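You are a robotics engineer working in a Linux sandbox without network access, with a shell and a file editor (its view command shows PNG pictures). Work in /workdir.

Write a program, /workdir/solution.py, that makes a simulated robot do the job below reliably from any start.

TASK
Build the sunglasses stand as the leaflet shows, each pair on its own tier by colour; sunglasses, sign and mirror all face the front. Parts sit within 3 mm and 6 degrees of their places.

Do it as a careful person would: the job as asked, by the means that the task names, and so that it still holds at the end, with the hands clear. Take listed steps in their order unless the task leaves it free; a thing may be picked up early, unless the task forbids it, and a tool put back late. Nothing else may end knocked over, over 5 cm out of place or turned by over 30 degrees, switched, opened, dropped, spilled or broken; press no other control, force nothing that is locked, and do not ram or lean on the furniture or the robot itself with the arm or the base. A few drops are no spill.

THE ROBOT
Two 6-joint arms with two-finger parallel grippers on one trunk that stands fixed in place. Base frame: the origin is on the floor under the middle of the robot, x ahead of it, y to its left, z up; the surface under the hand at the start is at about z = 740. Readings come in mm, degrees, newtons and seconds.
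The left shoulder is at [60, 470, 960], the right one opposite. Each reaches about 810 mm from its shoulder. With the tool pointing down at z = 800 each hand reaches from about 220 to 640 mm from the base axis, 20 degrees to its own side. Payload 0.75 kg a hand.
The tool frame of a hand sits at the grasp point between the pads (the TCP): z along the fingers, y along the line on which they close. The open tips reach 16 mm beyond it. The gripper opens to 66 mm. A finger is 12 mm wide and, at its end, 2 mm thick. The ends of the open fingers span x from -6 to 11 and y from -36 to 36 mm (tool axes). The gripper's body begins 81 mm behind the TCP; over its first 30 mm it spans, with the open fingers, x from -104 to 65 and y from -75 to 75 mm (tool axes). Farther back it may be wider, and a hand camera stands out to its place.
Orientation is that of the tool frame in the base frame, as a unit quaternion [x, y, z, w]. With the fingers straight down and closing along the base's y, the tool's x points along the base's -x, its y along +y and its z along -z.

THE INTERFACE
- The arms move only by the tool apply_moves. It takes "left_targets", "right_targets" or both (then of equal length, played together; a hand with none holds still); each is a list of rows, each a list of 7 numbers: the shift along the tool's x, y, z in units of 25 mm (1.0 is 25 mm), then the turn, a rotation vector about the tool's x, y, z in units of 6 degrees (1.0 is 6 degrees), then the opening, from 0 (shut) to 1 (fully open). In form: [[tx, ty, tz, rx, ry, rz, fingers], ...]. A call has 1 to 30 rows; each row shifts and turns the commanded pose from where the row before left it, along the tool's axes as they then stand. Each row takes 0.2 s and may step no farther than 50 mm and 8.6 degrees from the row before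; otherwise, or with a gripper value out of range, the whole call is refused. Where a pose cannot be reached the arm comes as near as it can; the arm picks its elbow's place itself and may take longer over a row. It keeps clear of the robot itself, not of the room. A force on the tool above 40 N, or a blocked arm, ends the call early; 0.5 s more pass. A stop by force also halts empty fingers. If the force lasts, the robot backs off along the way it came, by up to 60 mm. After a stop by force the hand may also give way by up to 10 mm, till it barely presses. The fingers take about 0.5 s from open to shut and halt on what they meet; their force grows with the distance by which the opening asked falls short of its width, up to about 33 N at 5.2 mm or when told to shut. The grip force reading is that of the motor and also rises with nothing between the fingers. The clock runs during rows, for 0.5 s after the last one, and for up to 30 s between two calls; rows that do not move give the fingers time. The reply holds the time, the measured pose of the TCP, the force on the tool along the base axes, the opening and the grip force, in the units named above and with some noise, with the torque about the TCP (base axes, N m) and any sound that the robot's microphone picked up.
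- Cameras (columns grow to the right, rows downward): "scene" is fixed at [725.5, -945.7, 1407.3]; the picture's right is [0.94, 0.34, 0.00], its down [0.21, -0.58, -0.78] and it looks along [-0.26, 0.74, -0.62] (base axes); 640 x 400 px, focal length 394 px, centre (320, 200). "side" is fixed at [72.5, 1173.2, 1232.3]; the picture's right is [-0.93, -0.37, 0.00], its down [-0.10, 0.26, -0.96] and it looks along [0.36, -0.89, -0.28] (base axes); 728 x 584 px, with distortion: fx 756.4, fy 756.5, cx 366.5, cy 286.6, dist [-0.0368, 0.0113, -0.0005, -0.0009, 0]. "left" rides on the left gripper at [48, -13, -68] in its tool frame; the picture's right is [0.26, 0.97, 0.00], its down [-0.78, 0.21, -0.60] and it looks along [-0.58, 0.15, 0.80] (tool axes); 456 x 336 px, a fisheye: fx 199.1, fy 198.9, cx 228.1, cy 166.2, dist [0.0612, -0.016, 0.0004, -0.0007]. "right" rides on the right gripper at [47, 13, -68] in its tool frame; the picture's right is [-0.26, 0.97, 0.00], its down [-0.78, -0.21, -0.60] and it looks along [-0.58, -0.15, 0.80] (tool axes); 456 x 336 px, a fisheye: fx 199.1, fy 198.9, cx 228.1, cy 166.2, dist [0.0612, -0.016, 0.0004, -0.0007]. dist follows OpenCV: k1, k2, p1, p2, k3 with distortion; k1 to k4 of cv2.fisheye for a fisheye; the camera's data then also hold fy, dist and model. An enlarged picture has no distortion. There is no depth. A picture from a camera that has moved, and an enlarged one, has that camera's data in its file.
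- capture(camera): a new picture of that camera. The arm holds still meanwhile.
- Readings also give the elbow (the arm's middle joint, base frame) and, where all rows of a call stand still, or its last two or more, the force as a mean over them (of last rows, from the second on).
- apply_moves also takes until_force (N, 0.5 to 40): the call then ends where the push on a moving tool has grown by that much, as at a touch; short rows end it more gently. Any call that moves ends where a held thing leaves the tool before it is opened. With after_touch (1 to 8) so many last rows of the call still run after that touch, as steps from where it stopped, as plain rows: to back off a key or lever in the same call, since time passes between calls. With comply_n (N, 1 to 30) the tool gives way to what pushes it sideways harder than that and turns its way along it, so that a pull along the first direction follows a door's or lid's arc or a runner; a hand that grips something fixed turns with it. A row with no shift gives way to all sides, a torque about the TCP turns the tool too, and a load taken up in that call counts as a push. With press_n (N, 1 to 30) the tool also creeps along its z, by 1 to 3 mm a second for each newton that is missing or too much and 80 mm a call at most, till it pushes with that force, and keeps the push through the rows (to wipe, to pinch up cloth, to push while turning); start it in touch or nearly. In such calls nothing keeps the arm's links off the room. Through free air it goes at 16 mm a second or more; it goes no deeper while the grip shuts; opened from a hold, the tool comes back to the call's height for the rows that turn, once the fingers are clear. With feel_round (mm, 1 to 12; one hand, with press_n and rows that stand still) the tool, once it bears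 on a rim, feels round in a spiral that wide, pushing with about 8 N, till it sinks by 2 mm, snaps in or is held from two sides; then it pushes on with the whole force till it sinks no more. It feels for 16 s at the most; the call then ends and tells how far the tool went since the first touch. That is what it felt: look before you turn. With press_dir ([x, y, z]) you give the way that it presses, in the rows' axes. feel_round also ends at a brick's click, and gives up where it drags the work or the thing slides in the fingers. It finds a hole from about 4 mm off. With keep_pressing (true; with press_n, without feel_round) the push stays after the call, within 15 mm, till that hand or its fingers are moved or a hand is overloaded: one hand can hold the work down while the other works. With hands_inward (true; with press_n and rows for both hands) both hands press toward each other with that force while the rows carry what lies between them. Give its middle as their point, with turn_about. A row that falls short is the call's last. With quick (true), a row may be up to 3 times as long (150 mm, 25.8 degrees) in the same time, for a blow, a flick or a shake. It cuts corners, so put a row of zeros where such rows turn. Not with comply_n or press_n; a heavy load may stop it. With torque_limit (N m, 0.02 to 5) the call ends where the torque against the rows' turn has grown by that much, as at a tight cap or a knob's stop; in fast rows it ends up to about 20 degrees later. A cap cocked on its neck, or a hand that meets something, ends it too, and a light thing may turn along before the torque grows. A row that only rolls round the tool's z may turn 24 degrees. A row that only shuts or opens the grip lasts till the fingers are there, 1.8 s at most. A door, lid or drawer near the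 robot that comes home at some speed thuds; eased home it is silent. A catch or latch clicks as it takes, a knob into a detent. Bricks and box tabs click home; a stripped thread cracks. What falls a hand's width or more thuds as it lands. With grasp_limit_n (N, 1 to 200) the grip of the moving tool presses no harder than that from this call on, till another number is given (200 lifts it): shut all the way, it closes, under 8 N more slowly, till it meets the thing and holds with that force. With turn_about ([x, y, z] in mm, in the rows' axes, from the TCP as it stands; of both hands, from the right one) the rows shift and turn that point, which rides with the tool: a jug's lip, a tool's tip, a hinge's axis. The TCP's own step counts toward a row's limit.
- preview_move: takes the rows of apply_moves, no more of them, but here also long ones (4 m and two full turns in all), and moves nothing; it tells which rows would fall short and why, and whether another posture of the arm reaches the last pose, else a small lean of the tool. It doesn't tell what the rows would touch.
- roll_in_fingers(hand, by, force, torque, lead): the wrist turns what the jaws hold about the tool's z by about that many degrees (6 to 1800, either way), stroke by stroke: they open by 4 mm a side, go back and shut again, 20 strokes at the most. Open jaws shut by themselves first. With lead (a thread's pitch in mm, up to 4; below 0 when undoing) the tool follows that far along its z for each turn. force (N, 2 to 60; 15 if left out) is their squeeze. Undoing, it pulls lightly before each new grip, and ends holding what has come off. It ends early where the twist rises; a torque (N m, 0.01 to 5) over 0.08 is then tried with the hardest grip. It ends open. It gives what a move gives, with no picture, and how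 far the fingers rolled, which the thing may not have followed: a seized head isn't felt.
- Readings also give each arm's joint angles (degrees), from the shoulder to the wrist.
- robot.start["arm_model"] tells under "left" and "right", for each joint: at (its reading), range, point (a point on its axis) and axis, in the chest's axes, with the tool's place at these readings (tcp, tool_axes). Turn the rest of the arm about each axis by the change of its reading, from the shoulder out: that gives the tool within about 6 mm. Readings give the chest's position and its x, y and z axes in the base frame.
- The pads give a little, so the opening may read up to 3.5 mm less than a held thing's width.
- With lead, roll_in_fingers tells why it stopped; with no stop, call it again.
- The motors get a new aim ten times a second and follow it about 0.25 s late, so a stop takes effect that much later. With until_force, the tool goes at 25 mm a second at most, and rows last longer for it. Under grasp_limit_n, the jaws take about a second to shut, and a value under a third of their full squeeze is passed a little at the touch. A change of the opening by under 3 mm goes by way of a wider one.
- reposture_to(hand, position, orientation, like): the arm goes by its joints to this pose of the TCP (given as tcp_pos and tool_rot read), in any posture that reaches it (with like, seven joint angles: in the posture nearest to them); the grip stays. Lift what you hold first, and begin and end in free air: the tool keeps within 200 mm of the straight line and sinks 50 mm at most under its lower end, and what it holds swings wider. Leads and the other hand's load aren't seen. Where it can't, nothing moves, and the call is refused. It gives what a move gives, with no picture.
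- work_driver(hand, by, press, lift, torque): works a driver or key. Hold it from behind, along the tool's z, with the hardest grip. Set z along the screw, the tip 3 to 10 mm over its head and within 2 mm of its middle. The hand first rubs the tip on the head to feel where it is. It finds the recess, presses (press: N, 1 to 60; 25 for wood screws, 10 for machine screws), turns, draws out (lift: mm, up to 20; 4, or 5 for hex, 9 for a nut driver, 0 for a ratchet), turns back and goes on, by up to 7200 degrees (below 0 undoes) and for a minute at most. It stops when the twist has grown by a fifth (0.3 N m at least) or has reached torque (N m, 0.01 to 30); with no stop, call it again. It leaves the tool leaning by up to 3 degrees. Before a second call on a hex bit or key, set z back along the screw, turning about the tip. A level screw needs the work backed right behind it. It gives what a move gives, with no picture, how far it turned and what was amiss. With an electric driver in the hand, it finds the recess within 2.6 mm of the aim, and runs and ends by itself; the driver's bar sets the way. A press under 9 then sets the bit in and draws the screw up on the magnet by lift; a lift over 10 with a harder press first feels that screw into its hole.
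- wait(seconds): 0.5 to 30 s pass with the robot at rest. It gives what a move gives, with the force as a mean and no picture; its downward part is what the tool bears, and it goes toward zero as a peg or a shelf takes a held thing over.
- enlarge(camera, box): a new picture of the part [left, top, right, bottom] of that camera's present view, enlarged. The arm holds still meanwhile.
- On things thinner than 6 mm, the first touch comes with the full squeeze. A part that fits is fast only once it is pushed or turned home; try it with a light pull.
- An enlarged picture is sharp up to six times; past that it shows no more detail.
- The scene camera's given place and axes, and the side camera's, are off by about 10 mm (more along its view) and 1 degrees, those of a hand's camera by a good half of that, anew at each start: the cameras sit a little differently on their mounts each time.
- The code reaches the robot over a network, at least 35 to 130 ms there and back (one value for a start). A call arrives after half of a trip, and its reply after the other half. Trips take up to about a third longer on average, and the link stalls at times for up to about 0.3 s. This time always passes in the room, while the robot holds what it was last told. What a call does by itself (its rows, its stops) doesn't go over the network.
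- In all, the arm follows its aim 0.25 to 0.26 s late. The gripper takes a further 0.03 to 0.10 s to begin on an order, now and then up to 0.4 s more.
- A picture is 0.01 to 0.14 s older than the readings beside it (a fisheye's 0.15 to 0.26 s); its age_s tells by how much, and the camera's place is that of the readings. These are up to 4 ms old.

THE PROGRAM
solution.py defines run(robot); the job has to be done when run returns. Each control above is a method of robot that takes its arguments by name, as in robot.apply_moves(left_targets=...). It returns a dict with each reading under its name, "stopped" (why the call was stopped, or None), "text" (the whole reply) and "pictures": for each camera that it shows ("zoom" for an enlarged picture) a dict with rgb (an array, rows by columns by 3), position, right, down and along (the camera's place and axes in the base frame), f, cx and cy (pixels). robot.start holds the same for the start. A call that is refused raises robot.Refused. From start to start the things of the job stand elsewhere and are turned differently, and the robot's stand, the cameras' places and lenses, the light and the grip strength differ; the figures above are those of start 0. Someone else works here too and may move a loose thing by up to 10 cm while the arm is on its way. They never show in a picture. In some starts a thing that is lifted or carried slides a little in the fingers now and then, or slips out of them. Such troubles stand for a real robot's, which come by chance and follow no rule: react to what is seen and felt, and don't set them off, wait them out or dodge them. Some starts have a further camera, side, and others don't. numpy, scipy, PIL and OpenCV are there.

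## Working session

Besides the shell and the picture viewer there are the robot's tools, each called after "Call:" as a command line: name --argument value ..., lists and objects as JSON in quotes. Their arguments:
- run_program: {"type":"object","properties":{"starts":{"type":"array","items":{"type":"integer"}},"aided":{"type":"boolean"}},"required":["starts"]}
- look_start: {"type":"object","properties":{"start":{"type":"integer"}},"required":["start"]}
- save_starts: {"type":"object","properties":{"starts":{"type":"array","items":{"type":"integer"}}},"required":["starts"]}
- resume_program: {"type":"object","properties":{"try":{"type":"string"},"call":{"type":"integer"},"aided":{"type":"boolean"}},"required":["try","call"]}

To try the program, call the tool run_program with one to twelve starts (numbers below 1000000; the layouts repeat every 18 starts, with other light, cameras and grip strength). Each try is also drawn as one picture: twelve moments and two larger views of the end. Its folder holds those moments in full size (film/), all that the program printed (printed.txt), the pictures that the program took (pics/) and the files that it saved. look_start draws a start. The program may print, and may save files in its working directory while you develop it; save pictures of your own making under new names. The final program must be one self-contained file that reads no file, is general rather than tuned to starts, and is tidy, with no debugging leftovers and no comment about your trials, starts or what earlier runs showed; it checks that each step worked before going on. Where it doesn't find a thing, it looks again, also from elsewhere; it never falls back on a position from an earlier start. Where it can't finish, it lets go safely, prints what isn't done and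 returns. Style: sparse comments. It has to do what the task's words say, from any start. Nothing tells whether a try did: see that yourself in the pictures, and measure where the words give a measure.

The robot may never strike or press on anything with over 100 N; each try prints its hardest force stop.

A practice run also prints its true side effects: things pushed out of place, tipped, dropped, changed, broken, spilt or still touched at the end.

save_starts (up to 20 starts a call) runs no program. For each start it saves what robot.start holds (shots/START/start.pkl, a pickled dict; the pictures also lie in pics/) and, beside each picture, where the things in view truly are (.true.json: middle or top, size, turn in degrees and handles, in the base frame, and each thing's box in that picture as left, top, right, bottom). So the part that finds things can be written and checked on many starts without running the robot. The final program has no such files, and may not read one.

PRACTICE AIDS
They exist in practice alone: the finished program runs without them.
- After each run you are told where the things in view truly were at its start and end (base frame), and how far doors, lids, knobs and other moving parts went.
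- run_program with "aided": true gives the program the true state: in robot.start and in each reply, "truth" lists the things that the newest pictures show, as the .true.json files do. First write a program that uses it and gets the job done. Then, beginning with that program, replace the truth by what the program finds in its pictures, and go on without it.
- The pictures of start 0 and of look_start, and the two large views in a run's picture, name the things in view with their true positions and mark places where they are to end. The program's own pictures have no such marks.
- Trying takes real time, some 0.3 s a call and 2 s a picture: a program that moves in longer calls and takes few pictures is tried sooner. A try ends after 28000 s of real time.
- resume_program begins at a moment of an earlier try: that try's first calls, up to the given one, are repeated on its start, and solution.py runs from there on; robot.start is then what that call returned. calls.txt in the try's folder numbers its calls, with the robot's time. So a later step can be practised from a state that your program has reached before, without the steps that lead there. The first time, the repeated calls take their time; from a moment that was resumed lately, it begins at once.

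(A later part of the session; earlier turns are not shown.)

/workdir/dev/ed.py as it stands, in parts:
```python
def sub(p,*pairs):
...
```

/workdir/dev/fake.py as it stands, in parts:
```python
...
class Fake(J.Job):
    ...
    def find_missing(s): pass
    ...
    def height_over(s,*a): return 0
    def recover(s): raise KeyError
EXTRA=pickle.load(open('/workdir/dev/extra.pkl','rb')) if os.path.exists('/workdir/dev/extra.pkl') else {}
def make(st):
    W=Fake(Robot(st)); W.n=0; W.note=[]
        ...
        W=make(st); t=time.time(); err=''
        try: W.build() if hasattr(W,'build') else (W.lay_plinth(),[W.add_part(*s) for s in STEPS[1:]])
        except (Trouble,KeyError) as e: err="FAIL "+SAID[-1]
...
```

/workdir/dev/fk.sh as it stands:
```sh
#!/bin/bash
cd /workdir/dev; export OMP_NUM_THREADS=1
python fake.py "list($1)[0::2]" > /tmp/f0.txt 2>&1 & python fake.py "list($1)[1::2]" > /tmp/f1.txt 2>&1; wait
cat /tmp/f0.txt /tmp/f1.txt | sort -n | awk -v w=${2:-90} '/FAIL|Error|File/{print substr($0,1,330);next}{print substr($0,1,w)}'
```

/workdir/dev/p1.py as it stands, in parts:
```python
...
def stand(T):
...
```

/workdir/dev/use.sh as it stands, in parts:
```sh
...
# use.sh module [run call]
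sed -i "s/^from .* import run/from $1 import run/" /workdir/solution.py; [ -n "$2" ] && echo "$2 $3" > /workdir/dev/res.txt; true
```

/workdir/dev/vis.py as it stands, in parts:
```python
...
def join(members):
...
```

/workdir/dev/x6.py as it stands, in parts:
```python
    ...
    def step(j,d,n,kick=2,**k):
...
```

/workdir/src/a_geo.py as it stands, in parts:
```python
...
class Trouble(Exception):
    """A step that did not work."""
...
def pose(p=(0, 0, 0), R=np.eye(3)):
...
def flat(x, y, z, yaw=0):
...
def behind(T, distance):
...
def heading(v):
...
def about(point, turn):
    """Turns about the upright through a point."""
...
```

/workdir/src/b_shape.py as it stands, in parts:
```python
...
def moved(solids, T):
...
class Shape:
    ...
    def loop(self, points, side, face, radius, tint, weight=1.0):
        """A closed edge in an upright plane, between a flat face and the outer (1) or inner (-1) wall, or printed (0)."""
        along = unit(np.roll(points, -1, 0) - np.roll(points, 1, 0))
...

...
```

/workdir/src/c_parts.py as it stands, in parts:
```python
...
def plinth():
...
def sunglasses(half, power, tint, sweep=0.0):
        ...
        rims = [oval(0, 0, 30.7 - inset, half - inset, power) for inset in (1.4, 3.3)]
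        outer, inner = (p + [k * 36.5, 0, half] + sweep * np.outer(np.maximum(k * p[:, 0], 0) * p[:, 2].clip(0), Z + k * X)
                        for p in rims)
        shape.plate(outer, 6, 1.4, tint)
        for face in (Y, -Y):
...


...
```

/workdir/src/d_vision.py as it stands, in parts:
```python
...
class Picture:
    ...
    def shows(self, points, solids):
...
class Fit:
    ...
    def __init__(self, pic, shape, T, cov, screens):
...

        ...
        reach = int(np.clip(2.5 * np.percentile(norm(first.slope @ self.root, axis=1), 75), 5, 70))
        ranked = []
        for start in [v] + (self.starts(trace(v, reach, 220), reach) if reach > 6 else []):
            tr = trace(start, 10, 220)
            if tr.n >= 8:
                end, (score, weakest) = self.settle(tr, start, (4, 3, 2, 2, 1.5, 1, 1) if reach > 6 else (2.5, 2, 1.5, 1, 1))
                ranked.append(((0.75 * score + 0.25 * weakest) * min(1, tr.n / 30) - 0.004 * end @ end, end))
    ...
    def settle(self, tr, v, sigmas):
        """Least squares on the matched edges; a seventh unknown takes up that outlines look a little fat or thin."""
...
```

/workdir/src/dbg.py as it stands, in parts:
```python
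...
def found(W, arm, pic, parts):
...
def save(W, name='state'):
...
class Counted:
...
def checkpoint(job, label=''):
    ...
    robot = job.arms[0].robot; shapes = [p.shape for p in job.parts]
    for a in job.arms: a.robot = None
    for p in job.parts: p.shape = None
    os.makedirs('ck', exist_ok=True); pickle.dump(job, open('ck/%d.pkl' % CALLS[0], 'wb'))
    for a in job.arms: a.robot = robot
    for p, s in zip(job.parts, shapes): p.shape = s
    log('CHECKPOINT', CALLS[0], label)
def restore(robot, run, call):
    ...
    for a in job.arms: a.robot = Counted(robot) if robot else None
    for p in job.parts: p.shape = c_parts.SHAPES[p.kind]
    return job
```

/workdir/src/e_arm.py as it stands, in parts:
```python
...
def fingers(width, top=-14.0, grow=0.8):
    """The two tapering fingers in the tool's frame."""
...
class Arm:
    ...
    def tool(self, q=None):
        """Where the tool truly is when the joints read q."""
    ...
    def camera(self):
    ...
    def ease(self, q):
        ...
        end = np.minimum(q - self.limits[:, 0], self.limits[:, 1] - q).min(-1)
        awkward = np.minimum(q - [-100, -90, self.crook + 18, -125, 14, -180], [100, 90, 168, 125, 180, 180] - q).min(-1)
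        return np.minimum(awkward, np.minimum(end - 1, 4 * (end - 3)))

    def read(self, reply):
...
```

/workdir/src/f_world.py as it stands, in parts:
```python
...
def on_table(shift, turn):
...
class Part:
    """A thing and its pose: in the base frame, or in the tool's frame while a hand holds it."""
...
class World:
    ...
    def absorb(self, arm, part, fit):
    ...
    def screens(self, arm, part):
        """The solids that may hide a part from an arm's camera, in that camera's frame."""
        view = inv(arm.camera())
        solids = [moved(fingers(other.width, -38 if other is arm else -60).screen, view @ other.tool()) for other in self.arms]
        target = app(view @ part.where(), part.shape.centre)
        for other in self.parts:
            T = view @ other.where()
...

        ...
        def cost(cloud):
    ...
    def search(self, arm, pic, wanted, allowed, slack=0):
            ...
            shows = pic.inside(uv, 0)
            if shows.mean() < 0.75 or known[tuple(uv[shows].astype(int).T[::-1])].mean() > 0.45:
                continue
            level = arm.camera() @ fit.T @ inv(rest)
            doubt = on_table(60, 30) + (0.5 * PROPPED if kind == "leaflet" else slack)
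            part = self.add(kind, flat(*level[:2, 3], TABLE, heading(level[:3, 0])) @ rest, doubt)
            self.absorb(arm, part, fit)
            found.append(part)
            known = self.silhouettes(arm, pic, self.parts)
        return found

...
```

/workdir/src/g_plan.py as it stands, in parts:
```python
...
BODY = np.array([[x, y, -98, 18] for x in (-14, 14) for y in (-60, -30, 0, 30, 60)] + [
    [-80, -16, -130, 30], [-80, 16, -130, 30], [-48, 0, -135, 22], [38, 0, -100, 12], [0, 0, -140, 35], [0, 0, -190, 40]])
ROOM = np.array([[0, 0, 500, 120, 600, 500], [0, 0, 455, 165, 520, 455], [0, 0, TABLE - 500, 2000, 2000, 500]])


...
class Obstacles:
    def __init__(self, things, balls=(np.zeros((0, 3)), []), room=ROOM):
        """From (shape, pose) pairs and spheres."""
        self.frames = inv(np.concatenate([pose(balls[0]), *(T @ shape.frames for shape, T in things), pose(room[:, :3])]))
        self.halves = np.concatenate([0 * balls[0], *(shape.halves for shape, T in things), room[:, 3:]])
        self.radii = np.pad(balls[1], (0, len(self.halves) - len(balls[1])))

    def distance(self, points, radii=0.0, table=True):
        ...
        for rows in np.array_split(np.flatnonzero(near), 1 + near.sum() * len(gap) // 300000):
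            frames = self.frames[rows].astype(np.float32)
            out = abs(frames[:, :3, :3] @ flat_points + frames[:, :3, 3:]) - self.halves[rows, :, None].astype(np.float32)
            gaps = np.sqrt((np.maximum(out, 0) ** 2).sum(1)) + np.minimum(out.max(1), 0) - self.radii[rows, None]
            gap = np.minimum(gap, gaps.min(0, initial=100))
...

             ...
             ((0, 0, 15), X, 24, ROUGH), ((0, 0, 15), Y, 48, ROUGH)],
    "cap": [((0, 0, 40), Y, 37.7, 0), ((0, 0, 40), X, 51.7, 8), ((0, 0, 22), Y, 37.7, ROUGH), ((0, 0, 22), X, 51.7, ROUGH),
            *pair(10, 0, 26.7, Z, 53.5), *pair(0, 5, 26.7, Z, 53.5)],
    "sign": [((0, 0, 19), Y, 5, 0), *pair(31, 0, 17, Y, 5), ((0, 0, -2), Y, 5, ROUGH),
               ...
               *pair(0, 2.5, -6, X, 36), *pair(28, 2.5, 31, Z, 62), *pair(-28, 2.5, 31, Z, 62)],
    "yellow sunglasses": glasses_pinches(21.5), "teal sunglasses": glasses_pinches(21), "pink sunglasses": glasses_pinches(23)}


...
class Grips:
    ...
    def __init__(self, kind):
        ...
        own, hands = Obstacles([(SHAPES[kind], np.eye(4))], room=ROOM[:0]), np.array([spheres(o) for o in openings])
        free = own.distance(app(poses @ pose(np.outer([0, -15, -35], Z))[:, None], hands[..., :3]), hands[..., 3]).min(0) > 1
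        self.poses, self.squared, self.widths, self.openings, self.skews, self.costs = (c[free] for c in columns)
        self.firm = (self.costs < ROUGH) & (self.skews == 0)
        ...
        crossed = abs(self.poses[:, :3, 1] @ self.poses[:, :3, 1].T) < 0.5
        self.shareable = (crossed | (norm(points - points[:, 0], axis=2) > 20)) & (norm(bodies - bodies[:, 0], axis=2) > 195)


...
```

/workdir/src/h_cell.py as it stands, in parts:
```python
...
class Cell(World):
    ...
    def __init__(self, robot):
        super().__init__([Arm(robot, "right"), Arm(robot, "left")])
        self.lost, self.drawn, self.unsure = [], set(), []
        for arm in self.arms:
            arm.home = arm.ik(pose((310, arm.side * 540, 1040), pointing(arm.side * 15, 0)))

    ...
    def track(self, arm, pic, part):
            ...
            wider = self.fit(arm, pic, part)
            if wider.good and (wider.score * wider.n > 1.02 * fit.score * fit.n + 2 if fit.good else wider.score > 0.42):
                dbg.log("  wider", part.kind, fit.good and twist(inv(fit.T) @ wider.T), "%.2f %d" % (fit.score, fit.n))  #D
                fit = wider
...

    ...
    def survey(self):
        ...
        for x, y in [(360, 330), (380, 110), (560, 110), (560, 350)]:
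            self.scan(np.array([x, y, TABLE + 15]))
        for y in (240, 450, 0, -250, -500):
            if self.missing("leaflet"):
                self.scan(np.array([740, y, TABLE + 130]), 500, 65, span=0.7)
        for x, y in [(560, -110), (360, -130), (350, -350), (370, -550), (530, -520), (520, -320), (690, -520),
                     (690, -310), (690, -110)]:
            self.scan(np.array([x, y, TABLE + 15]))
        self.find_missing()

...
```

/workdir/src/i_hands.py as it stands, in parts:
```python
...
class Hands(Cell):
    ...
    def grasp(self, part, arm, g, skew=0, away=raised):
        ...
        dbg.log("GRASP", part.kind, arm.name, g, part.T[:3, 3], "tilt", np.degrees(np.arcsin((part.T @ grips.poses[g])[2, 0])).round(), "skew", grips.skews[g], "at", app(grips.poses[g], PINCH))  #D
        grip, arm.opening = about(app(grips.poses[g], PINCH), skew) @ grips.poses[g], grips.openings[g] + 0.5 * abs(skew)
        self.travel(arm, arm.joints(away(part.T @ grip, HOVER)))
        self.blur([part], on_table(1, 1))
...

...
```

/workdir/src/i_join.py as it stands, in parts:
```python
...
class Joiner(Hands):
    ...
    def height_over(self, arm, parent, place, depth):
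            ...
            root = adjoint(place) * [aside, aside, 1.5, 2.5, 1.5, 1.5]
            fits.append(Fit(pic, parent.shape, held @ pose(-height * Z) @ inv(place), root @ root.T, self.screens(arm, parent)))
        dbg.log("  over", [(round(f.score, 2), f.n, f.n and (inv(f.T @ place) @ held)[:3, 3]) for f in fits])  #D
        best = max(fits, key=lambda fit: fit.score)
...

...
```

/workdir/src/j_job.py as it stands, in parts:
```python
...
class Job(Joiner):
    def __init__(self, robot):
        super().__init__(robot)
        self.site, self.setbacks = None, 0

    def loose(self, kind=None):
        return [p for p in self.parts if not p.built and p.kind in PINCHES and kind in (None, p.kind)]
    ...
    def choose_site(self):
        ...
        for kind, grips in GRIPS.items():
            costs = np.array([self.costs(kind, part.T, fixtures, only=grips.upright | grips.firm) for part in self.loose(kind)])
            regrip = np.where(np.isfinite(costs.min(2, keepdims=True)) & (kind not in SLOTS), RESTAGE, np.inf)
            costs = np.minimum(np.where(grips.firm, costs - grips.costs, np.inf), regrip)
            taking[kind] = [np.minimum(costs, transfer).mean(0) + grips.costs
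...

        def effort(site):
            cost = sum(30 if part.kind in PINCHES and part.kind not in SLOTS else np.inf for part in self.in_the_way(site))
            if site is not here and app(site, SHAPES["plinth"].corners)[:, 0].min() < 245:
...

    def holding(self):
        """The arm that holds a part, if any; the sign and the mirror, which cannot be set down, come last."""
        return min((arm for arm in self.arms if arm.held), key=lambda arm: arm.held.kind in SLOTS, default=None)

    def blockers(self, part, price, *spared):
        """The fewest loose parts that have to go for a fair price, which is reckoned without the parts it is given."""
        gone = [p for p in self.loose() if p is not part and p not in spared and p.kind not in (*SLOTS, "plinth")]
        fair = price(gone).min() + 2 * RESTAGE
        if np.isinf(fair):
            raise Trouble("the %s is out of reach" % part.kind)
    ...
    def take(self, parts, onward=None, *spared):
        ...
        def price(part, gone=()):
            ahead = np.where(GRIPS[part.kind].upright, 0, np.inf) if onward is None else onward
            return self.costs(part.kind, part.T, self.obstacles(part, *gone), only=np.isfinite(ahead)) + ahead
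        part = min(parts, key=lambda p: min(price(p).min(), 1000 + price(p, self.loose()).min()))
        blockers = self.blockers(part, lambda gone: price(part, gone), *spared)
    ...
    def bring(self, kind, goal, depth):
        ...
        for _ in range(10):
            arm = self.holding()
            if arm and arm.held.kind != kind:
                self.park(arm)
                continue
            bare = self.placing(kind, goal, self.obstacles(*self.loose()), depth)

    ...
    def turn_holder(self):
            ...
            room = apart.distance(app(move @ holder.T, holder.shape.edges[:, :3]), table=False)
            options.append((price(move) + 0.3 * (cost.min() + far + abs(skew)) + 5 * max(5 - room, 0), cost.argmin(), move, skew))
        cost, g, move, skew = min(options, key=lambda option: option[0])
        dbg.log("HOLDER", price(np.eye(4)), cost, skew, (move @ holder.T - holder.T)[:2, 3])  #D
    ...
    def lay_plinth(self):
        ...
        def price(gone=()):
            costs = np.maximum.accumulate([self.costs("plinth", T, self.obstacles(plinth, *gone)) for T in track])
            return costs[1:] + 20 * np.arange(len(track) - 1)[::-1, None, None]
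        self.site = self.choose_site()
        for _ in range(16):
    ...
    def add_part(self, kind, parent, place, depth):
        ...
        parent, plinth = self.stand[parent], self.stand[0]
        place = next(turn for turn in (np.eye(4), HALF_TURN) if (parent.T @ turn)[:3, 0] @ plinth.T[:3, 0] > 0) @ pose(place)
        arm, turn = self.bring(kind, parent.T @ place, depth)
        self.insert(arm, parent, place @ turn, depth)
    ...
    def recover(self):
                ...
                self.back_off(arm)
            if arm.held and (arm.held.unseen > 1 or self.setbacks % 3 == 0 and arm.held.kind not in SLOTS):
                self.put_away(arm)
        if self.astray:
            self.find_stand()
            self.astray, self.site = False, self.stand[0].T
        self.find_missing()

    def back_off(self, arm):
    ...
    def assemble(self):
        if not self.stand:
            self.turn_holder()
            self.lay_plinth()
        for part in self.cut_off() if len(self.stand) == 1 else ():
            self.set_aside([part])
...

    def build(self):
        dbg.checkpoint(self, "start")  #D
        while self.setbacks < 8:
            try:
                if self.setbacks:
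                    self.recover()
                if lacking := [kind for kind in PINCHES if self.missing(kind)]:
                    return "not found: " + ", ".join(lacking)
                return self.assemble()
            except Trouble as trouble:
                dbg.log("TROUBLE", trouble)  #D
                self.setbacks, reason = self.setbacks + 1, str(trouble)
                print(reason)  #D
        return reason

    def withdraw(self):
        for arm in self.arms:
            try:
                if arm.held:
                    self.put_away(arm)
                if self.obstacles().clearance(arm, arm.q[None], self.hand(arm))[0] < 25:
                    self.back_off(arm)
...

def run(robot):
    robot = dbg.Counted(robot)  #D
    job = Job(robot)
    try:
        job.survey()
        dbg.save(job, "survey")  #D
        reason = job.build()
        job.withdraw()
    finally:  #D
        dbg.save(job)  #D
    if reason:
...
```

```bash
cd /workdir; cat dev/ed.py dev/lg.sh dev/sum.sh; cat solution.py; grep -n "found\|tried\|forget" runs/027_start99/log.txt | cut -c1-260 | head -50
```

```text
def sub(p,*pairs):
    p='/workdir/src/'+p+'.py'; s=open(p).read()
    for a,b in pairs:
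        if isinstance(a,tuple):
            i=s.index(a[0]); j=s.index(a[1],i+1) if a[1] else len(s); s=s[:i]+b+s[j:]; continue
        assert s.count(a)==1,(p,a,s.count(a))
        s=s.replace(a,b)
    open(p,'w').write(s)
#!/bin/bash
# lg.sh run from_pattern nlines [width]
grep -v -e '  found' -e '  tried' /workdir/runs/$1/log.txt | sed -n "/$2/,\$p" | cut -c1-${4:-150} | head -${3:-60}
#!/bin/bash
for d in /workdir/runs/$1*; do echo -n "${d##*start}: "; grep -E 'GRASP|RESULT|try |TROUBLE|forget|REPLY|PASS|RESEAT' $d/log.txt | awk '/GRASP/{k=substr($3,1,2); if($3=="temple")k="tb"; printf " %s%s",k,(/ left /?"L":"R")} /  try/{printf "%s",($4=="True"?"+":"-")} /TROUBLE/{printf " T"} /RESULT/{printf "r"} /REPLY/{printf " S"} /forget/{printf " F"} /PASS/{printf " PASS"} /RESEAT/{printf " RESEAT"}'; echo; done
import os, sys
os.environ['OMP_NUM_THREADS']=os.environ['OPENBLAS_NUM_THREADS']='1'
sys.path[:0]=['/workdir/src','/workdir/dev']
from j_job import run
2:  16   found teal[279. 282.] 0.61 pink[434. 293.] 0.58
3:  16   tried gbar[641. 360.][0.34 0.31 0.81] gbar[622. 299.][0.27 0.10 0.92] gbar[614. 361.][0.32 0.32 0.72] post[609. 335.][0.82 0.58 0.99] post[636. 337.][0.42 0.23 0.98] post[634. 337.][0.46 0.31 0.92] post[635. 341.][0.33 0.32 0.94] teal[295. 272.][0.61 
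5:  23   found gbar[425.  80.] 0.66 gbar[529. -67.] 0.59 post[397. 168.] 0.53 post[311.  22.] 0.50 tbar[341. -56.] 0.45
6:  23   tried plinth[569. 122.][0.72 0.64 0.99] beam[347. -62.][0.52 0.38 0.91] tbar[341. -59.][0.45 0.35 0.89] gbar[424.  79.][0.66 0.53 0.96] gbar[530. -68.][0.59 0.55 0.92] gbar[406.  78.][0.48 0.17 0.83] gbar[453.  80.][0.39 0.05 0.74] gbar[539. -83.][0.5
8:  30   found plinth[571. 119.] 0.69 gbar[612. -74.] 0.62 tbar[ 692. -135.] 0.63
9:  30   tried plinth[572. 120.][0.69 0.64 0.99] plinth[576. 171.][0.29 0.18 0.84] beam[ 694. -136.][0.33 0.15 0.57] beam[ 684. -160.][0.25 0.03 0.58] tbar[ 692. -135.][0.63 0.42 0.87] tbar[ 682. -159.][0.38 0.04 0.85] tbar[ 672. -183.][0.36 0.05 0.83] tbar[ 6
11:  37   found post[605. 331.] 0.62 mirror[552. 428.] 0.49
12:  37   tried post[605. 330.][0.61 0.56 0.96] post[605. 331.][0.62 0.56 0.98] post[609. 330.][0.29 0.08 0.92] sign[501. 430.][0.48 0.43 0.89] sign[507. 446.][0.30 0.08 0.08] sign[501. 410.][0.35 0.12 0.73] sign[501. 430.][0.48 0.43 0.89] mirror[552. 428.][0.
14:  41   found leaflet[710. 305.] 0.75
15:  41   tried leaflet[710. 305.][0.76 0.65 0.98] leaflet[718. 323.][0.34 0.30 0.97] leaflet[712. 308.][0.60 0.43 0.98] leaflet[709. 305.][0.75 0.66 0.98]
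17:  48   found 
18:  48   tried 
20:  53   found beam[ 367. -168.] 0.60 beam[ 370. -115.] 0.57
21:  53   tried beam[ 372. -113.][0.57 0.50 0.89] beam[ 368. -166.][0.60 0.49 0.93] beam[ 437. -268.][0.29 0.19 0.88] beam[ 446. -283.][0.28 0.14 0.90] beam[ 407. -115.][0.29 0.16 0.76] tbar[ 406. -221.][0.40 0.16 0.81] tbar[ 420. -242.][0.41 0.12 0.86] tbar[ 
23:  58   found tbar[ 547. -392.] 0.68 cap[ 334. -311.] 0.70
24:  58   tried beam[ 554. -394.][0.31 0.12 0.79] beam[ 597. -395.][0.31 0.13 0.80] beam[ 447. -282.][0.25 0.14 0.81] beam[ 533. -394.][0.29 0.16 0.71] tbar[ 548. -392.][0.68 0.53 0.95] tbar[ 569. -393.][0.53 0.18 0.99] tbar[ 441. -276.][0.63 0.59 0.88] tbar[ 
26:  63   found 
27:  63   tried 
29:  66   found 
30:  66   tried beam[ 560. -776.][0.28 0.21 0.82]
32:  69   found 
33:  69   tried beam[ 440. -279.][0.35 0.24 0.94] beam[ 430. -265.][0.31 0.14 0.93] beam[ 406. -228.][0.27 0.14 0.86] beam[ 450. -294.][0.29 0.08 0.93]
35:  72   found 
36:  72   tried 
38:  74   found 
39:  74   tried 
41:  77   found 
42:  77   tried 
44:  83   found yellow[295. 458.] 0.63
45:  83   tried yellow[295. 458.][0.63 0.54 0.72]
47:  87   found 
48:  87   tried 
50:  91   found 
51:  91   tried 
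53:  94   found 
54:  94   tried 
56:  98   found 
57:  98   tried 
59: 100   found 
60: 100   tried 
62: 103   found 
63: 103   tried 
65: 107   found 
66: 107   tried 
68: 110   found 
69: 110   tried 
71: 113   found 
72: 113   tried 
74: 120   found 
75: 120   tried beam[ 403. -228.][0.29 0.23 0.90]
```

```bash
cd /workdir/dev; pkill -f fake.py; cat /tmp/p0.txt | cut -c1-60; cat > /tmp/e.py <<'EOF'
from ed import sub
sub('f_world',
("""            if shows.mean() < 0.75 or known[tuple(uv[shows].astype(int).T[::-1])].mean() > 0.45:
                continue
            level = arm.camera() @ fit.T @ inv(rest)
            doubt = on_table(60, 30) + (0.5 * PROPPED if kind == "leaflet" else slack)
            part = self.add(kind, flat(*level[:2, 3], TABLE, heading(level[:3, 0])) @ rest, doubt)
            self.absorb(arm, part, fit)
            found.append(part)
            known = self.silhouettes(arm, pic, self.parts)
""","""            if not shows.any() or known[tuple(uv[shows].astype(int).T[::-1])].mean() > 0.45:
                continue
            level = arm.camera() @ fit.T @ inv(rest)
            part = Part(kind, SHAPES[kind], flat(*level[:2, 3], TABLE, heading(level[:3, 0])) @ rest, None)
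            if shows.mean() > 0.75:
                part = self.add(kind, part.T, on_table(60, 30) + (0.5 * PROPPED if kind == "leaflet" else slack))
                self.absorb(arm, part, fit)
                found.append(part)
            known |= self.silhouettes(arm, pic, [part])
"""))
sub('h_cell',
("        self.lost, self.drawn, self.unsure = [], set(), []\n","        self.lost, self.drawn, self.unsure, self.surveyed = [], set(), [], False\n"),
("""            self.scan(np.array([x, y, TABLE + 15]))
        self.find_missing()
""","""            self.scan(np.array([x, y, TABLE + 15]))
        for part in [part for part in self.parts if part.score < 0.55 and part.kind in RESTS and part.kind not in SLOTS]:
            if part in self.parts and any(self.missing(kind) for kind in RESTS):
                self.parts.remove(part)  # it may have been taken for a part like it
                self.scan(part.T[:3, 3], 290)
        self.surveyed = True
"""))
sub('j_job',
("""            if arm.held and (arm.held.unseen > 1 or self.setbacks % 3 == 0 and arm.held.kind not in SLOTS):
                self.put_away(arm)
        if self.astray:
            self.find_stand()
            self.astray, self.site = False, self.stand[0].T
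        self.find_missing()
""","""            if arm.held and arm.held.unseen > 1:
                self.put_away(arm)
        if self.astray:
            self.find_stand()
            self.astray, self.site = False, self.stand[0].T
            if len(self.stand) == 1:
                self.stand.pop().built = False
        if self.setbacks % 3 == 0 and (arm := self.holding()):
            self.park(arm)
"""),
(("    def holding(self):","    def blockers"),'''    def holding(self):
        """The arm that holds a part which can be set down, if any."""
        return next((arm for arm in self.arms if arm.held and GRIPS[arm.held.kind].upright[arm.grip]), None)

    def busy(self):
        """What it costs each arm to take hold of something."""
        return np.array([[np.inf if arm.held else 0] for arm in self.arms])

'''),
("only=np.isfinite(ahead)) + ahead\n","only=np.isfinite(ahead)) + ahead + self.busy()\n"),
("""            arm = self.holding()
            if arm and arm.held.kind != kind:
                self.park(arm)
                continue
""","""            if (arm := self.holding()) and arm.held.kind != kind:
                self.park(arm)
                continue
            arm = next((arm for arm in self.arms if arm.held), None)
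            if arm and arm.held.kind != kind:
                self.put_away(arm)
                raise Trouble("a hand had to be freed for the %s" % kind)
"""),
("            return costs[1:] + 20 * np.arange(len(track) - 1)[::-1, None, None]\n",
 "            return costs[1:] + 20 * np.arange(len(track) - 1)[::-1, None, None] + self.busy()\n"),
("""        if not self.stand:
            self.turn_holder()
""","""        if not self.stand:
            if not self.drawn & set(SLOTS):
                self.turn_holder()
"""),
(("    def build(self):","    def withdraw"),'''    def build(self):
        """Works through the job, recovering from setbacks; tells why it gave up, if it did."""
        while self.setbacks < 8:
            try:
                if self.setbacks:
                    self.recover()
                if not self.surveyed:
                    self.survey()
                    dbg.save(self, "survey")  #D
                    dbg.checkpoint(self, "start")  #D
                self.find_missing()
                if lacking := [kind for kind in PINCHES if self.missing(kind)]:
                    return "not found: " + ", ".join(lacking)
                return self.assemble()
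            except self.mishaps as trouble:
                dbg.log("TROUBLE", trouble)  #D
                self.setbacks, reason = self.setbacks + 1, str(trouble)
                print("Setback:", reason)
        return reason

'''),
("        self.site, self.setbacks = None, 0\n","        self.site, self.setbacks = None, 0\n        self.mishaps = Trouble, robot.Refused, np.linalg.LinAlgError\n"),
("""            except Trouble as trouble:
                print("While withdrawing:", trouble)""","""            except self.mishaps as trouble:
                print("While withdrawing:", trouble)"""),
(("def run(robot):",None),'''def run(robot):
    robot = dbg.Counted(robot)  #D
    job = Job(robot)
    reason = job.build()
    job.withdraw()
    dbg.save(job)  #D
    if reason:
        left = ", ".join(step[0] for step in STEPS[len(job.stand):])
        print("Not done: %s. Still to fit: %s." % (reason, left or "nothing"))
'''))
sub('dbg',
("    for a in job.arms: a.robot = None\n","    mis = job.mishaps; job.mishaps = None\n    for a in job.arms: a.robot = None\n"),
("    for a in job.arms: a.robot = robot\n","    job.mishaps = mis\n    for a in job.arms: a.robot = robot\n"),
("    for p in job.parts: p.shape = c_parts.SHAPES[p.kind]\n","    job.mishaps = (c_parts.Trouble, np.linalg.LinAlgError) + ((robot.Refused,) if robot else ())\n    for p in job.parts: p.shape = c_parts.SHAPES[p.kind]\n"))
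EOF
python /tmp/e.py; cat off.py | head -40; cat > res.py <<'EOF'
from j_job import *
def run(robot):
    r,c=open('/workdir/dev/res.txt').read().split()
    job=dbg.restore(robot,r,int(c))
    print(job.build()); job.withdraw(); dbg.save(job)
EOF
python - <<'EOF'
s=open('fake.py').read()
s=s.replace("    def recover(s): raise KeyError\n","    def recover(s): raise KeyError\n    def survey(s): s.surveyed=True\n")
s=s.replace("try: W.build() if hasattr(W,'build') else (W.lay_plinth(),[W.add_part(*s) for s in STEPS[1:]])","try: err=W.build() or ''")
open('fake.py','w').write(s)
EOF
cat > build.py <<'EOF'
"""Concatenates src into one file; with 'dev' keeps the logging lines."""
import sys,re
ORDER='a_geo b_shape c_parts d_vision e_arm f_world g_plan h_cell i_hands i_join j_job'.split()
out=[]
for m in ORDER:
    lines=[l.rstrip() for l in open('/workdir/src/%s.py'%m).read().split('\n') if not l.rstrip().endswith('#D')]
    out.append('\n'.join(lines).strip('\n'))
s='\n\n\n'.join(out)+'\n'
s=re.sub(r'\n{4,}','\n\n\n',s)
assert 'dbg' not in s
for i,l in enumerate(s.split('\n')):
    if len(l)>120: print('long',i+1,len(l),l.strip()[:50])
compile(s,'solution.py','exec')
open(sys.argv[1] if len(sys.argv)>1 else '/workdir/solution.py','w').write(s); print(s.count('\n'),'lines')
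EOF
python build.py /tmp/sol.py | tail -60
```

```text
100 cpu 34 robot 878 picks 21 [348. -62.]  (poR0) plR0 siL27
101 cpu 44 robot 1072 picks 26 [342.  -8.]  (poL0) (teL0) (p
102 cpu 32 robot 907 picks 22 [348.  40.]  (teL0) plL0 siL0 
103 cpu 36 robot 885 picks 20 [342. -20.]  (poR0) plR9 siL0 
104 cpu 37 robot 920 picks 21 [348.  -2.]  (poR0) plR9 siL18
105 cpu 43 robot 997 picks 24 [360. -50.] FAIL out of the le
import os; os.environ['OMP_NUM_THREADS']=os.environ['OPENBLAS_NUM_THREADS']='1'
from dv import *
import h_cell as h_job, dbg
class Stub:
    def __init__(s,st): s.start=pickle.load(open(f'/workdir/shots/{st%18}/start.pkl','rb'))
def zooms(run): return sorted(glob.glob(f'/workdir/runs/{run}/pics/*_zoom.png'))
def state(run,name='state'): return pickle.load(open(f'/workdir/runs/{run}/{name}.pkl','rb'))
def picture(run,L):
    f=zooms(run)[L.get('shot',L['n']+3)]; c=json.load(open(f[:-3]+'json')); c['rgb']=cv2.imread(f)[...,::-1].copy()
    return Picture(c,L['white'])
def replay(run,n,S=None,cls=None):
    S=S or state(run); L=[l for l in S['looks'] if l['n']==n][0]
    W=(cls or h_job.Cell)(Stub(int(run.split('start')[-1]))); arm=[a for a in W.arms if a.name==L['arm']][0]
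    arm.mount=L['eye']; arm.q=arm.ik(L['C']@inv(L['eye'])); arm.width=L['width']; W.cov*=.1**2
    for k,T,h,b,_ in L['parts']:
        p=W.add(k,T,on_table(1,.5)); p.built=b
        if h: W.put(p,inv(arm.tool())@T,np.array([1,1,1,1,1,1.]),arm); arm.held=p
    pic=picture(run,L); pic.mask_dark(moved(fingers(arm.width,-60,3).screen,inv(arm.eye())))
    return W,arm,pic
long 180 122 """A closed edge in an upright plane, between a fl
long 309 123 outer, inner = (p + [k * 36.5, 0, half] + sweep * 
long 569 125 end, (score, weakest) = self.settle(tr, start, (4,
long 739 121 awkward = np.minimum(q - [-100, -90, self.crook + 
long 951 127 solids = [moved(fingers(other.width, -38 if other 
long 1072 122 [-80, -16, -130, 30], [-80, 16, -130, 30], [-48, 0
long 1097 122 self.frames = inv(np.concatenate([pose(balls[0]), 
long 1110 122 out = abs(frames[:, :3, :3] @ flat_points + frames
long 1206 123 "cap": [((0, 0, 40), Y, 37.7, 0), ((0, 0, 40), X, 
long 1212 127 "yellow sunglasses": glasses_pinches(21.5), "teal 
long 1235 125 free = own.distance(app(poses @ pose(np.outer([0, 
long 1242 125 self.shareable = (crossed | (norm(points - points[
long 1350 121 if wider.good and (wider.score * wider.n > 1.02 * 
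long 1523 121 grip, arm.opening = about(app(grips.poses[g], PINC
long 1767 128 fits.append(Fit(pic, parent.shape, held @ pose(-he
long 1958 128 costs = np.array([self.costs(kind, part.T, fixture
long 1965 123 cost = sum(30 if part.kind in PINCHES and part.kin
long 2111 130 options.append((price(move) + 0.3 * (cost.min() + 
long 2140 125 place = next(turn for turn in (np.eye(4), HALF_TUR
long 2236 125 print("Not done (%s). Still to fit: %s." % (reasonTraceback (most recent call last):
  File "/tmp/e.py", line 1, in <module>
    from ed import sub
ModuleNotFoundError: No module named 'ed'
Traceback (most recent call last):
  File "/workdir/dev/build.py", line 13, in <module>
    compile(s,'solution.py','exec')
    ~~~~~~~^^^^^^^^^^^^^^^^^^^^^^^^
  File "solution.py", line 2235
    if reason:
    ^^
SyntaxError: expected 'except' or 'finally' block
```

```bash
cd /workdir/dev; PYTHONPATH=. python /tmp/e.py; grep -A3 FAIL /tmp/p0.txt | cut -c1-400; cat > /tmp/e2.py <<'EOF'
from ed import sub
sub('b_shape',('"""A closed edge in an upright plane, between a flat face and the outer (1) or inner (-1) wall, or printed (0)."""','"""A closed edge in an upright plane, between a face and the outer (1) or inner (-1) wall, or printed (0)."""'))
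sub('c_parts',("""        outer, inner = (p + [k * 36.5, 0, half] + sweep * np.outer(np.maximum(k * p[:, 0], 0) * p[:, 2].clip(0), Z + k * X)
                        for p in rims)
""","""        outer, inner = (p + [k * 36.5, 0, half] + sweep * np.outer((k * p[:, 0]).clip(0) * p[:, 2].clip(0), Z + k * X)
                        for p in rims)
"""))
sub('d_vision',("""        ranked = []
""","""        ranked, sigmas = [], (4, 3, 2, 2, 1.5, 1, 1) if reach > 6 else (2.5, 2, 1.5, 1, 1)
"""),("self.settle(tr, start, (4, 3, 2, 2, 1.5, 1, 1) if reach > 6 else (2.5, 2, 1.5, 1, 1))","self.settle(tr, start, sigmas)"))
sub('e_arm',("""        awkward = np.minimum(q - [-100, -90, self.crook + 18, -125, 14, -180], [100, 90, 168, 125, 180, 180] - q).min(-1)
        return np.minimum(awkward, np""","""        awkward = np.minimum(q - [-100, -90, self.crook + 18, -125, 14, -180], [100, 90, 168, 125, 180, 180] - q)
        return np.minimum(awkward.min(-1), np"""))
sub('f_world',("""        solids = [moved(fingers(other.width, -38 if other is arm else -60).screen, view @ other.tool()) for other in self.arms]
""","""        solids = [moved(fingers(other.width, -38 if other is arm else -60).screen, view @ other.tool())
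                  for other in self.arms]
"""))
sub('g_plan',("""    [-80, -16, -130, 30], [-80, 16, -130, 30], [-48, 0, -135, 22], [38, 0, -100, 12], [0, 0, -140, 35], [0, 0, -190, 40]])
""","""    [-80, -16, -130, 30], [-80, 16, -130, 30], [-48, 0, -135, 22], [38, 0, -100, 12], [0, 0, -140, 35],
    [0, 0, -190, 40]])
"""),
("""        self.frames = inv(np.concatenate([pose(balls[0]), *(T @ shape.frames for shape, T in things), pose(room[:, :3])]))
""","""        frames = [T @ shape.frames for shape, T in things]
        self.frames = inv(np.concatenate([pose(balls[0]), *frames, pose(room[:, :3])]))
"""),
("""            frames = self.frames[rows].astype(np.float32)
            out = abs(frames[:, :3, :3] @ flat_points + frames[:, :3, 3:]) - self.halves[rows, :, None].astype(np.float32)
""","""            frames, halves = self.frames[rows].astype(np.float32), self.halves[rows, :, None].astype(np.float32)
            out = abs(frames[:, :3, :3] @ flat_points + frames[:, :3, 3:]) - halves
"""),
("""    "cap": [((0, 0, 40), Y, 37.7, 0), ((0, 0, 40), X, 51.7, 8), ((0, 0, 22), Y, 37.7, ROUGH), ((0, 0, 22), X, 51.7, ROUGH),
            *pair""","""    "cap": [((0, 0, 40), Y, 37.7, 0), ((0, 0, 40), X, 51.7, 8), ((0, 0, 22), Y, 37.7, ROUGH),
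            ((0, 0, 22), X, 51.7, ROUGH), *pair"""),
("""glasses_pinches(21), "pink""","""glasses_pinches(21),
    "pink"""),
("""        free = own.distance(app(poses @ pose(np.outer([0, -15, -35], Z))[:, None], hands[..., :3]), hands[..., 3]).min(0) > 1
""","""        coming = behind(poses, np.array([[0], [15], [35]]))
        free = own.distance(app(coming, hands[..., :3]), hands[..., 3]).min(0) > 1
"""),
("""        self.shareable = (crossed | (norm(points - points[:, 0], axis=2) > 20)) & (norm(bodies - bodies[:, 0], axis=2) > 195)
""","""        apart = norm(points - points[:, 0], axis=2) > 20
        self.shareable = (crossed | apart) & (norm(bodies - bodies[:, 0], axis=2) > 195)
"""))
sub('h_cell',("""            if wider.good and (wider.score * wider.n > 1.02 * fit.score * fit.n + 2 if fit.good else wider.score > 0.42):
""","""            better = wider.score * wider.n > 1.02 * fit.score * fit.n + 2 if fit.good else wider.score > 0.42
            if wider.good and better:
"""))
sub('i_hands',("""        grip, arm.opening = about(app(grips.poses[g], PINCH), skew) @ grips.poses[g], grips.openings[g] + 0.5 * abs(skew)
""","""        grip = about(app(grips.poses[g], PINCH), skew) @ grips.poses[g]
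        arm.opening = grips.openings[g] + 0.5 * abs(skew)
"""))
sub('i_join',("""            fits.append(Fit(pic, parent.shape, held @ pose(-height * Z) @ inv(place), root @ root.T, self.screens(arm, parent)))
""","""            T = held @ pose(-height * Z) @ inv(place)
            fits.append(Fit(pic, parent.shape, T, root @ root.T, self.screens(arm, parent)))
"""))
sub('j_job',("""            costs = np.array([self.costs(kind, part.T, fixtures, only=grips.upright | grips.firm) for part in self.loose(kind)])
""","""            costs = np.array([self.costs(kind, part.T, fixtures, only=grips.upright | grips.firm)
                              for part in self.loose(kind)])
"""),
("""sum(30 if part.kind in PINCHES and part.kind not in SLOTS else np.inf for part in self.in_the_way(site))""","""sum(30 if part.kind in MOVABLE else np.inf for part in self.in_the_way(site))"""),
("p not in spared and p.kind not in (*SLOTS, \"plinth\")]","p not in spared and p.kind in MOVABLE]"),
("""            options.append((price(move) + 0.3 * (cost.min() + far + abs(skew)) + 5 * max(5 - room, 0), cost.argmin(), move, skew))
""","""            total = price(move) + 0.3 * (cost.min() + far + abs(skew)) + 5 * max(5 - room, 0)
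            options.append((total, cost.argmin(), move, skew))
"""),
("""        place = next(turn for turn in (np.eye(4), HALF_TURN) if (parent.T @ turn)[:3, 0] @ plinth.T[:3, 0] > 0) @ pose(place)
""","""        place = (np.eye(4) if parent.T[:3, 0] @ plinth.T[:3, 0] > 0 else HALF_TURN) @ pose(place)
"""))
sub('h_cell',("SLID = ","MOVABLE = set(RESTS) - set(SLOTS)\nSLID = "),("part.score < 0.55 and part.kind in RESTS and part.kind not in SLOTS]","part.score < 0.55 and part.kind in MOVABLE]"))
EOF
PYTHONPATH=. python /tmp/e2.py; python build.py /tmp/sol.py; ./fk.sh "range(18)" 130
```

```text
105 cpu 43 robot 997 picks 24 [360. -50.] FAIL out of the left arm's reach (beR0) (piL0) (poR27) plR45 siL0 beR0 tbR0 gbR0 yeL0 poR9 beR0 tbR9 gbR27 teL9 poL27 beR9 tbR-18 (gbR45s) gbR0 piL18 (poL-9) poL45 caR27 miL54
long 2058 124 return self.costs(part.kind, part.T, self.obstacle
2269 lines
                            ^^^^^^^^^^^^^
                            ^^^^^^^^^^^^^
    W=Fake(Robot(st)); W.n=0; W.note=[]
    W=Fake(Robot(st)); W.n=0; W.note=[]
    W=make(st); t=time.time(); err=''
    W=make(st); t=time.time(); err=''
    self.mishaps = Trouble, robot.Refused, np.linalg.LinAlgError
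    self.mishaps = Trouble, robot.Refused, np.linalg.LinAlgError
  File "/workdir/dev/fake.py", line 24, in make
  File "/workdir/dev/fake.py", line 24, in make
  File "/workdir/dev/fake.py", line 44, in <module>
  File "/workdir/dev/fake.py", line 44, in <module>
  File "/workdir/src/j_job.py", line 45, in __init__
  File "/workdir/src/j_job.py", line 45, in __init__
AttributeError: 'Robot' object has no attribute 'Refused'
AttributeError: 'Robot' object has no attribute 'Refused'
Traceback (most recent call last):
Traceback (most recent call last):
```

```bash
cd /workdir/dev; sed -i 's/^class Stub:$/class Stub:\n    class Refused(Exception): pass/' off.py; python - <<'EOF'
from ed import sub
sub('j_job',("""            return self.costs(part.kind, part.T, self.obstacles(part, *gone), only=np.isfinite(ahead)) + ahead + self.busy()
""","""            costs = self.costs(part.kind, part.T, self.obstacles(part, *gone), only=np.isfinite(ahead))
            return costs + ahead + self.busy()
"""))
EOF
./fk.sh "range(18)" 150
```

```text
0 cpu 39 robot 1013 picks 24 [348.  10.]  (teL0) (poR0) plR0 siL18 beR9 tbR0 gbR0 yeL0 poR0 beR0 tbR0 (gbR45s) gbR18 teL9 poR18 beR-27 tbR-9 (gbR36s) 
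1 cpu 32 robot 948 picks 22 [348. -38.]  (poR0) plR9 siL0 beR0 tbR9 gbR36 yeL-9 poR0 beR0 tbR18 (gbR27s) gbR0 teL-9 poR0 beR18 tbR36 (gbR-45s) gbR0 pi
2 cpu 40 robot 987 picks 22 [348.  10.]  (poR0) plL-45 (gbR9) siL0 beR0 tbR18 gbR9 yeL0 poR9 beR9 tbR18 (gbR45s) gbR0 teL0 poR18 beR18 tbR36 gbR-45 pi
3 cpu 30 robot 1009 picks 22 [459. -16.]  (gbR36s) siL0 beR9 tbR0 gbR27 yeL18 poR9 beR18 tbR0 gbR-36 teL18 poR18 beR-27 (tbR45s) tbR9 (gbR9) gbR45 piL
4 cpu 30 robot 921 picks 20 [342.  -2.]  plR0 siL27 beR0 tbR18 gbR18 yeL9 poR0 beR18 tbR27 gbR18 teL36 poR45 beR18 (tbR36s) tbR36 gbR-9 piL45 poR-54 c
5 cpu 42 robot 1065 picks 24 [360. -80.]  (poR0) plR0 (gbR-45s) siL9 beR0 tbR0 gbR0 yeL18 poR0 beR0 (tbR-45s) tbR0 gbR0 teL18 poR18 beR0 (tbR36) tbR9 
6 cpu 30 robot 998 picks 21 [330. -20.]  (teL0) (poR0) plR0 siL-27 beR0 tbR18 gbR0 yeL18 poR0 beR0 tbR27 gbR18 teL18 poR0 beR45 tbR36 gbR18 piL-45 poL
7 cpu 44 robot 1167 picks 28 [330. -32.]  siL9 (teR0) (poR0) (poR0) (piL0) (poR-9) plR-45 siL45 PASS siR-27 beR0 tbR9 gbR0 yeL18 poR0 beR0 tbR18 gbR36
8 cpu 43 robot 1034 picks 24 [ 330. -110.]  (gbR0) plR0 (gbR45s) siL0 beR0 tbR0 gbR0 yeL18 poR0 beR0 tbR0 gbR0 teR0 poR-9 beR27 (tbR45s) tbR0 gbR18 (p
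9 cpu 34 robot 1108 picks 23 [577. 121.]  siL36 beL18 (tbR0) tbL0 gbL18 yeL27 poL27 beL-36 (tbR0) tbL18 gbL45 teL27 poL18 beL-54 (tbR45) tbL18 (gbR45s
10 cpu 47 robot 1061 picks 26 [348.  88.]  (teL0) (piL0) plR27 plL0 siL18 beR18 tbR9 gbR27 yeL0 poL9 beR18 tbR9 gbR27 teL0 poR27 beR27 (tbR45s) tbR18 
11 cpu 41 robot 1134 picks 26 [390. -20.]  (beR0) (poL0) (teL0) (poL0) plR36 siL36 beR9 tbR36 gbR0 yeL27 poL0 beR9 tbR45 PASS tbL-27 gbR0 (teL0) teL36
12 cpu 31 robot 978 picks 22 [348.  58.]  (teL0) (piL0) plL0 siL0 beR9 tbR0 gbR18 yeL0 poL0 beR27 tbR9 gbR27 teL0 poR36 beR45 tbR18 (gbR-45s) gbR27 pi
13 cpu 39 robot 991 picks 21 [348.  -8.]  (poR0) plR27 siL27 beR0 tbR27 gbR0 yeL9 poL0 beR9 tbR36 gbR0 teL18 poR9 beR18 tbR27 PASS tbL-27 gbR45 piL36 
14 cpu 26 robot 954 picks 21 [432. -35.]  (gbR27s) (poR45) siL0 beR9 tbR18 gbR0 yeL9 poR9 beR18 tbR27 gbR18 teL18 poR27 beR27 tbR36 (gbR45s) gbR9 piL2
15 cpu 38 robot 966 picks 22 [348. -50.]  (teL0) (piL9) (poR18) plR-45 siL0 beR0 tbR0 gbR0 yeL0 poR0 beR0 tbR0 gbR36 teL-9 poL27 beR0 tbR18 gbR36 piL1
16 cpu 46 robot 1092 picks 25 [330.  -2.]  (teL0) (poR0) plR27 siL18 beR0 tbR-27 gbR27 yeL9 poL0 beR9 tbR27 gbR-36 (teL0) teL18 poR9 beR18 (tbR45s) tb
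17 cpu 33 robot 973 picks 23 [348. -80.]  siL45 (poR0) plR0 siL27 beR0 tbR0 gbR0 yeL9 poR0 beR0 tbR0 gbR0 teL18 poR0 beR0 (tbR45s) tbR9 (gbR-45s) gbR0
```

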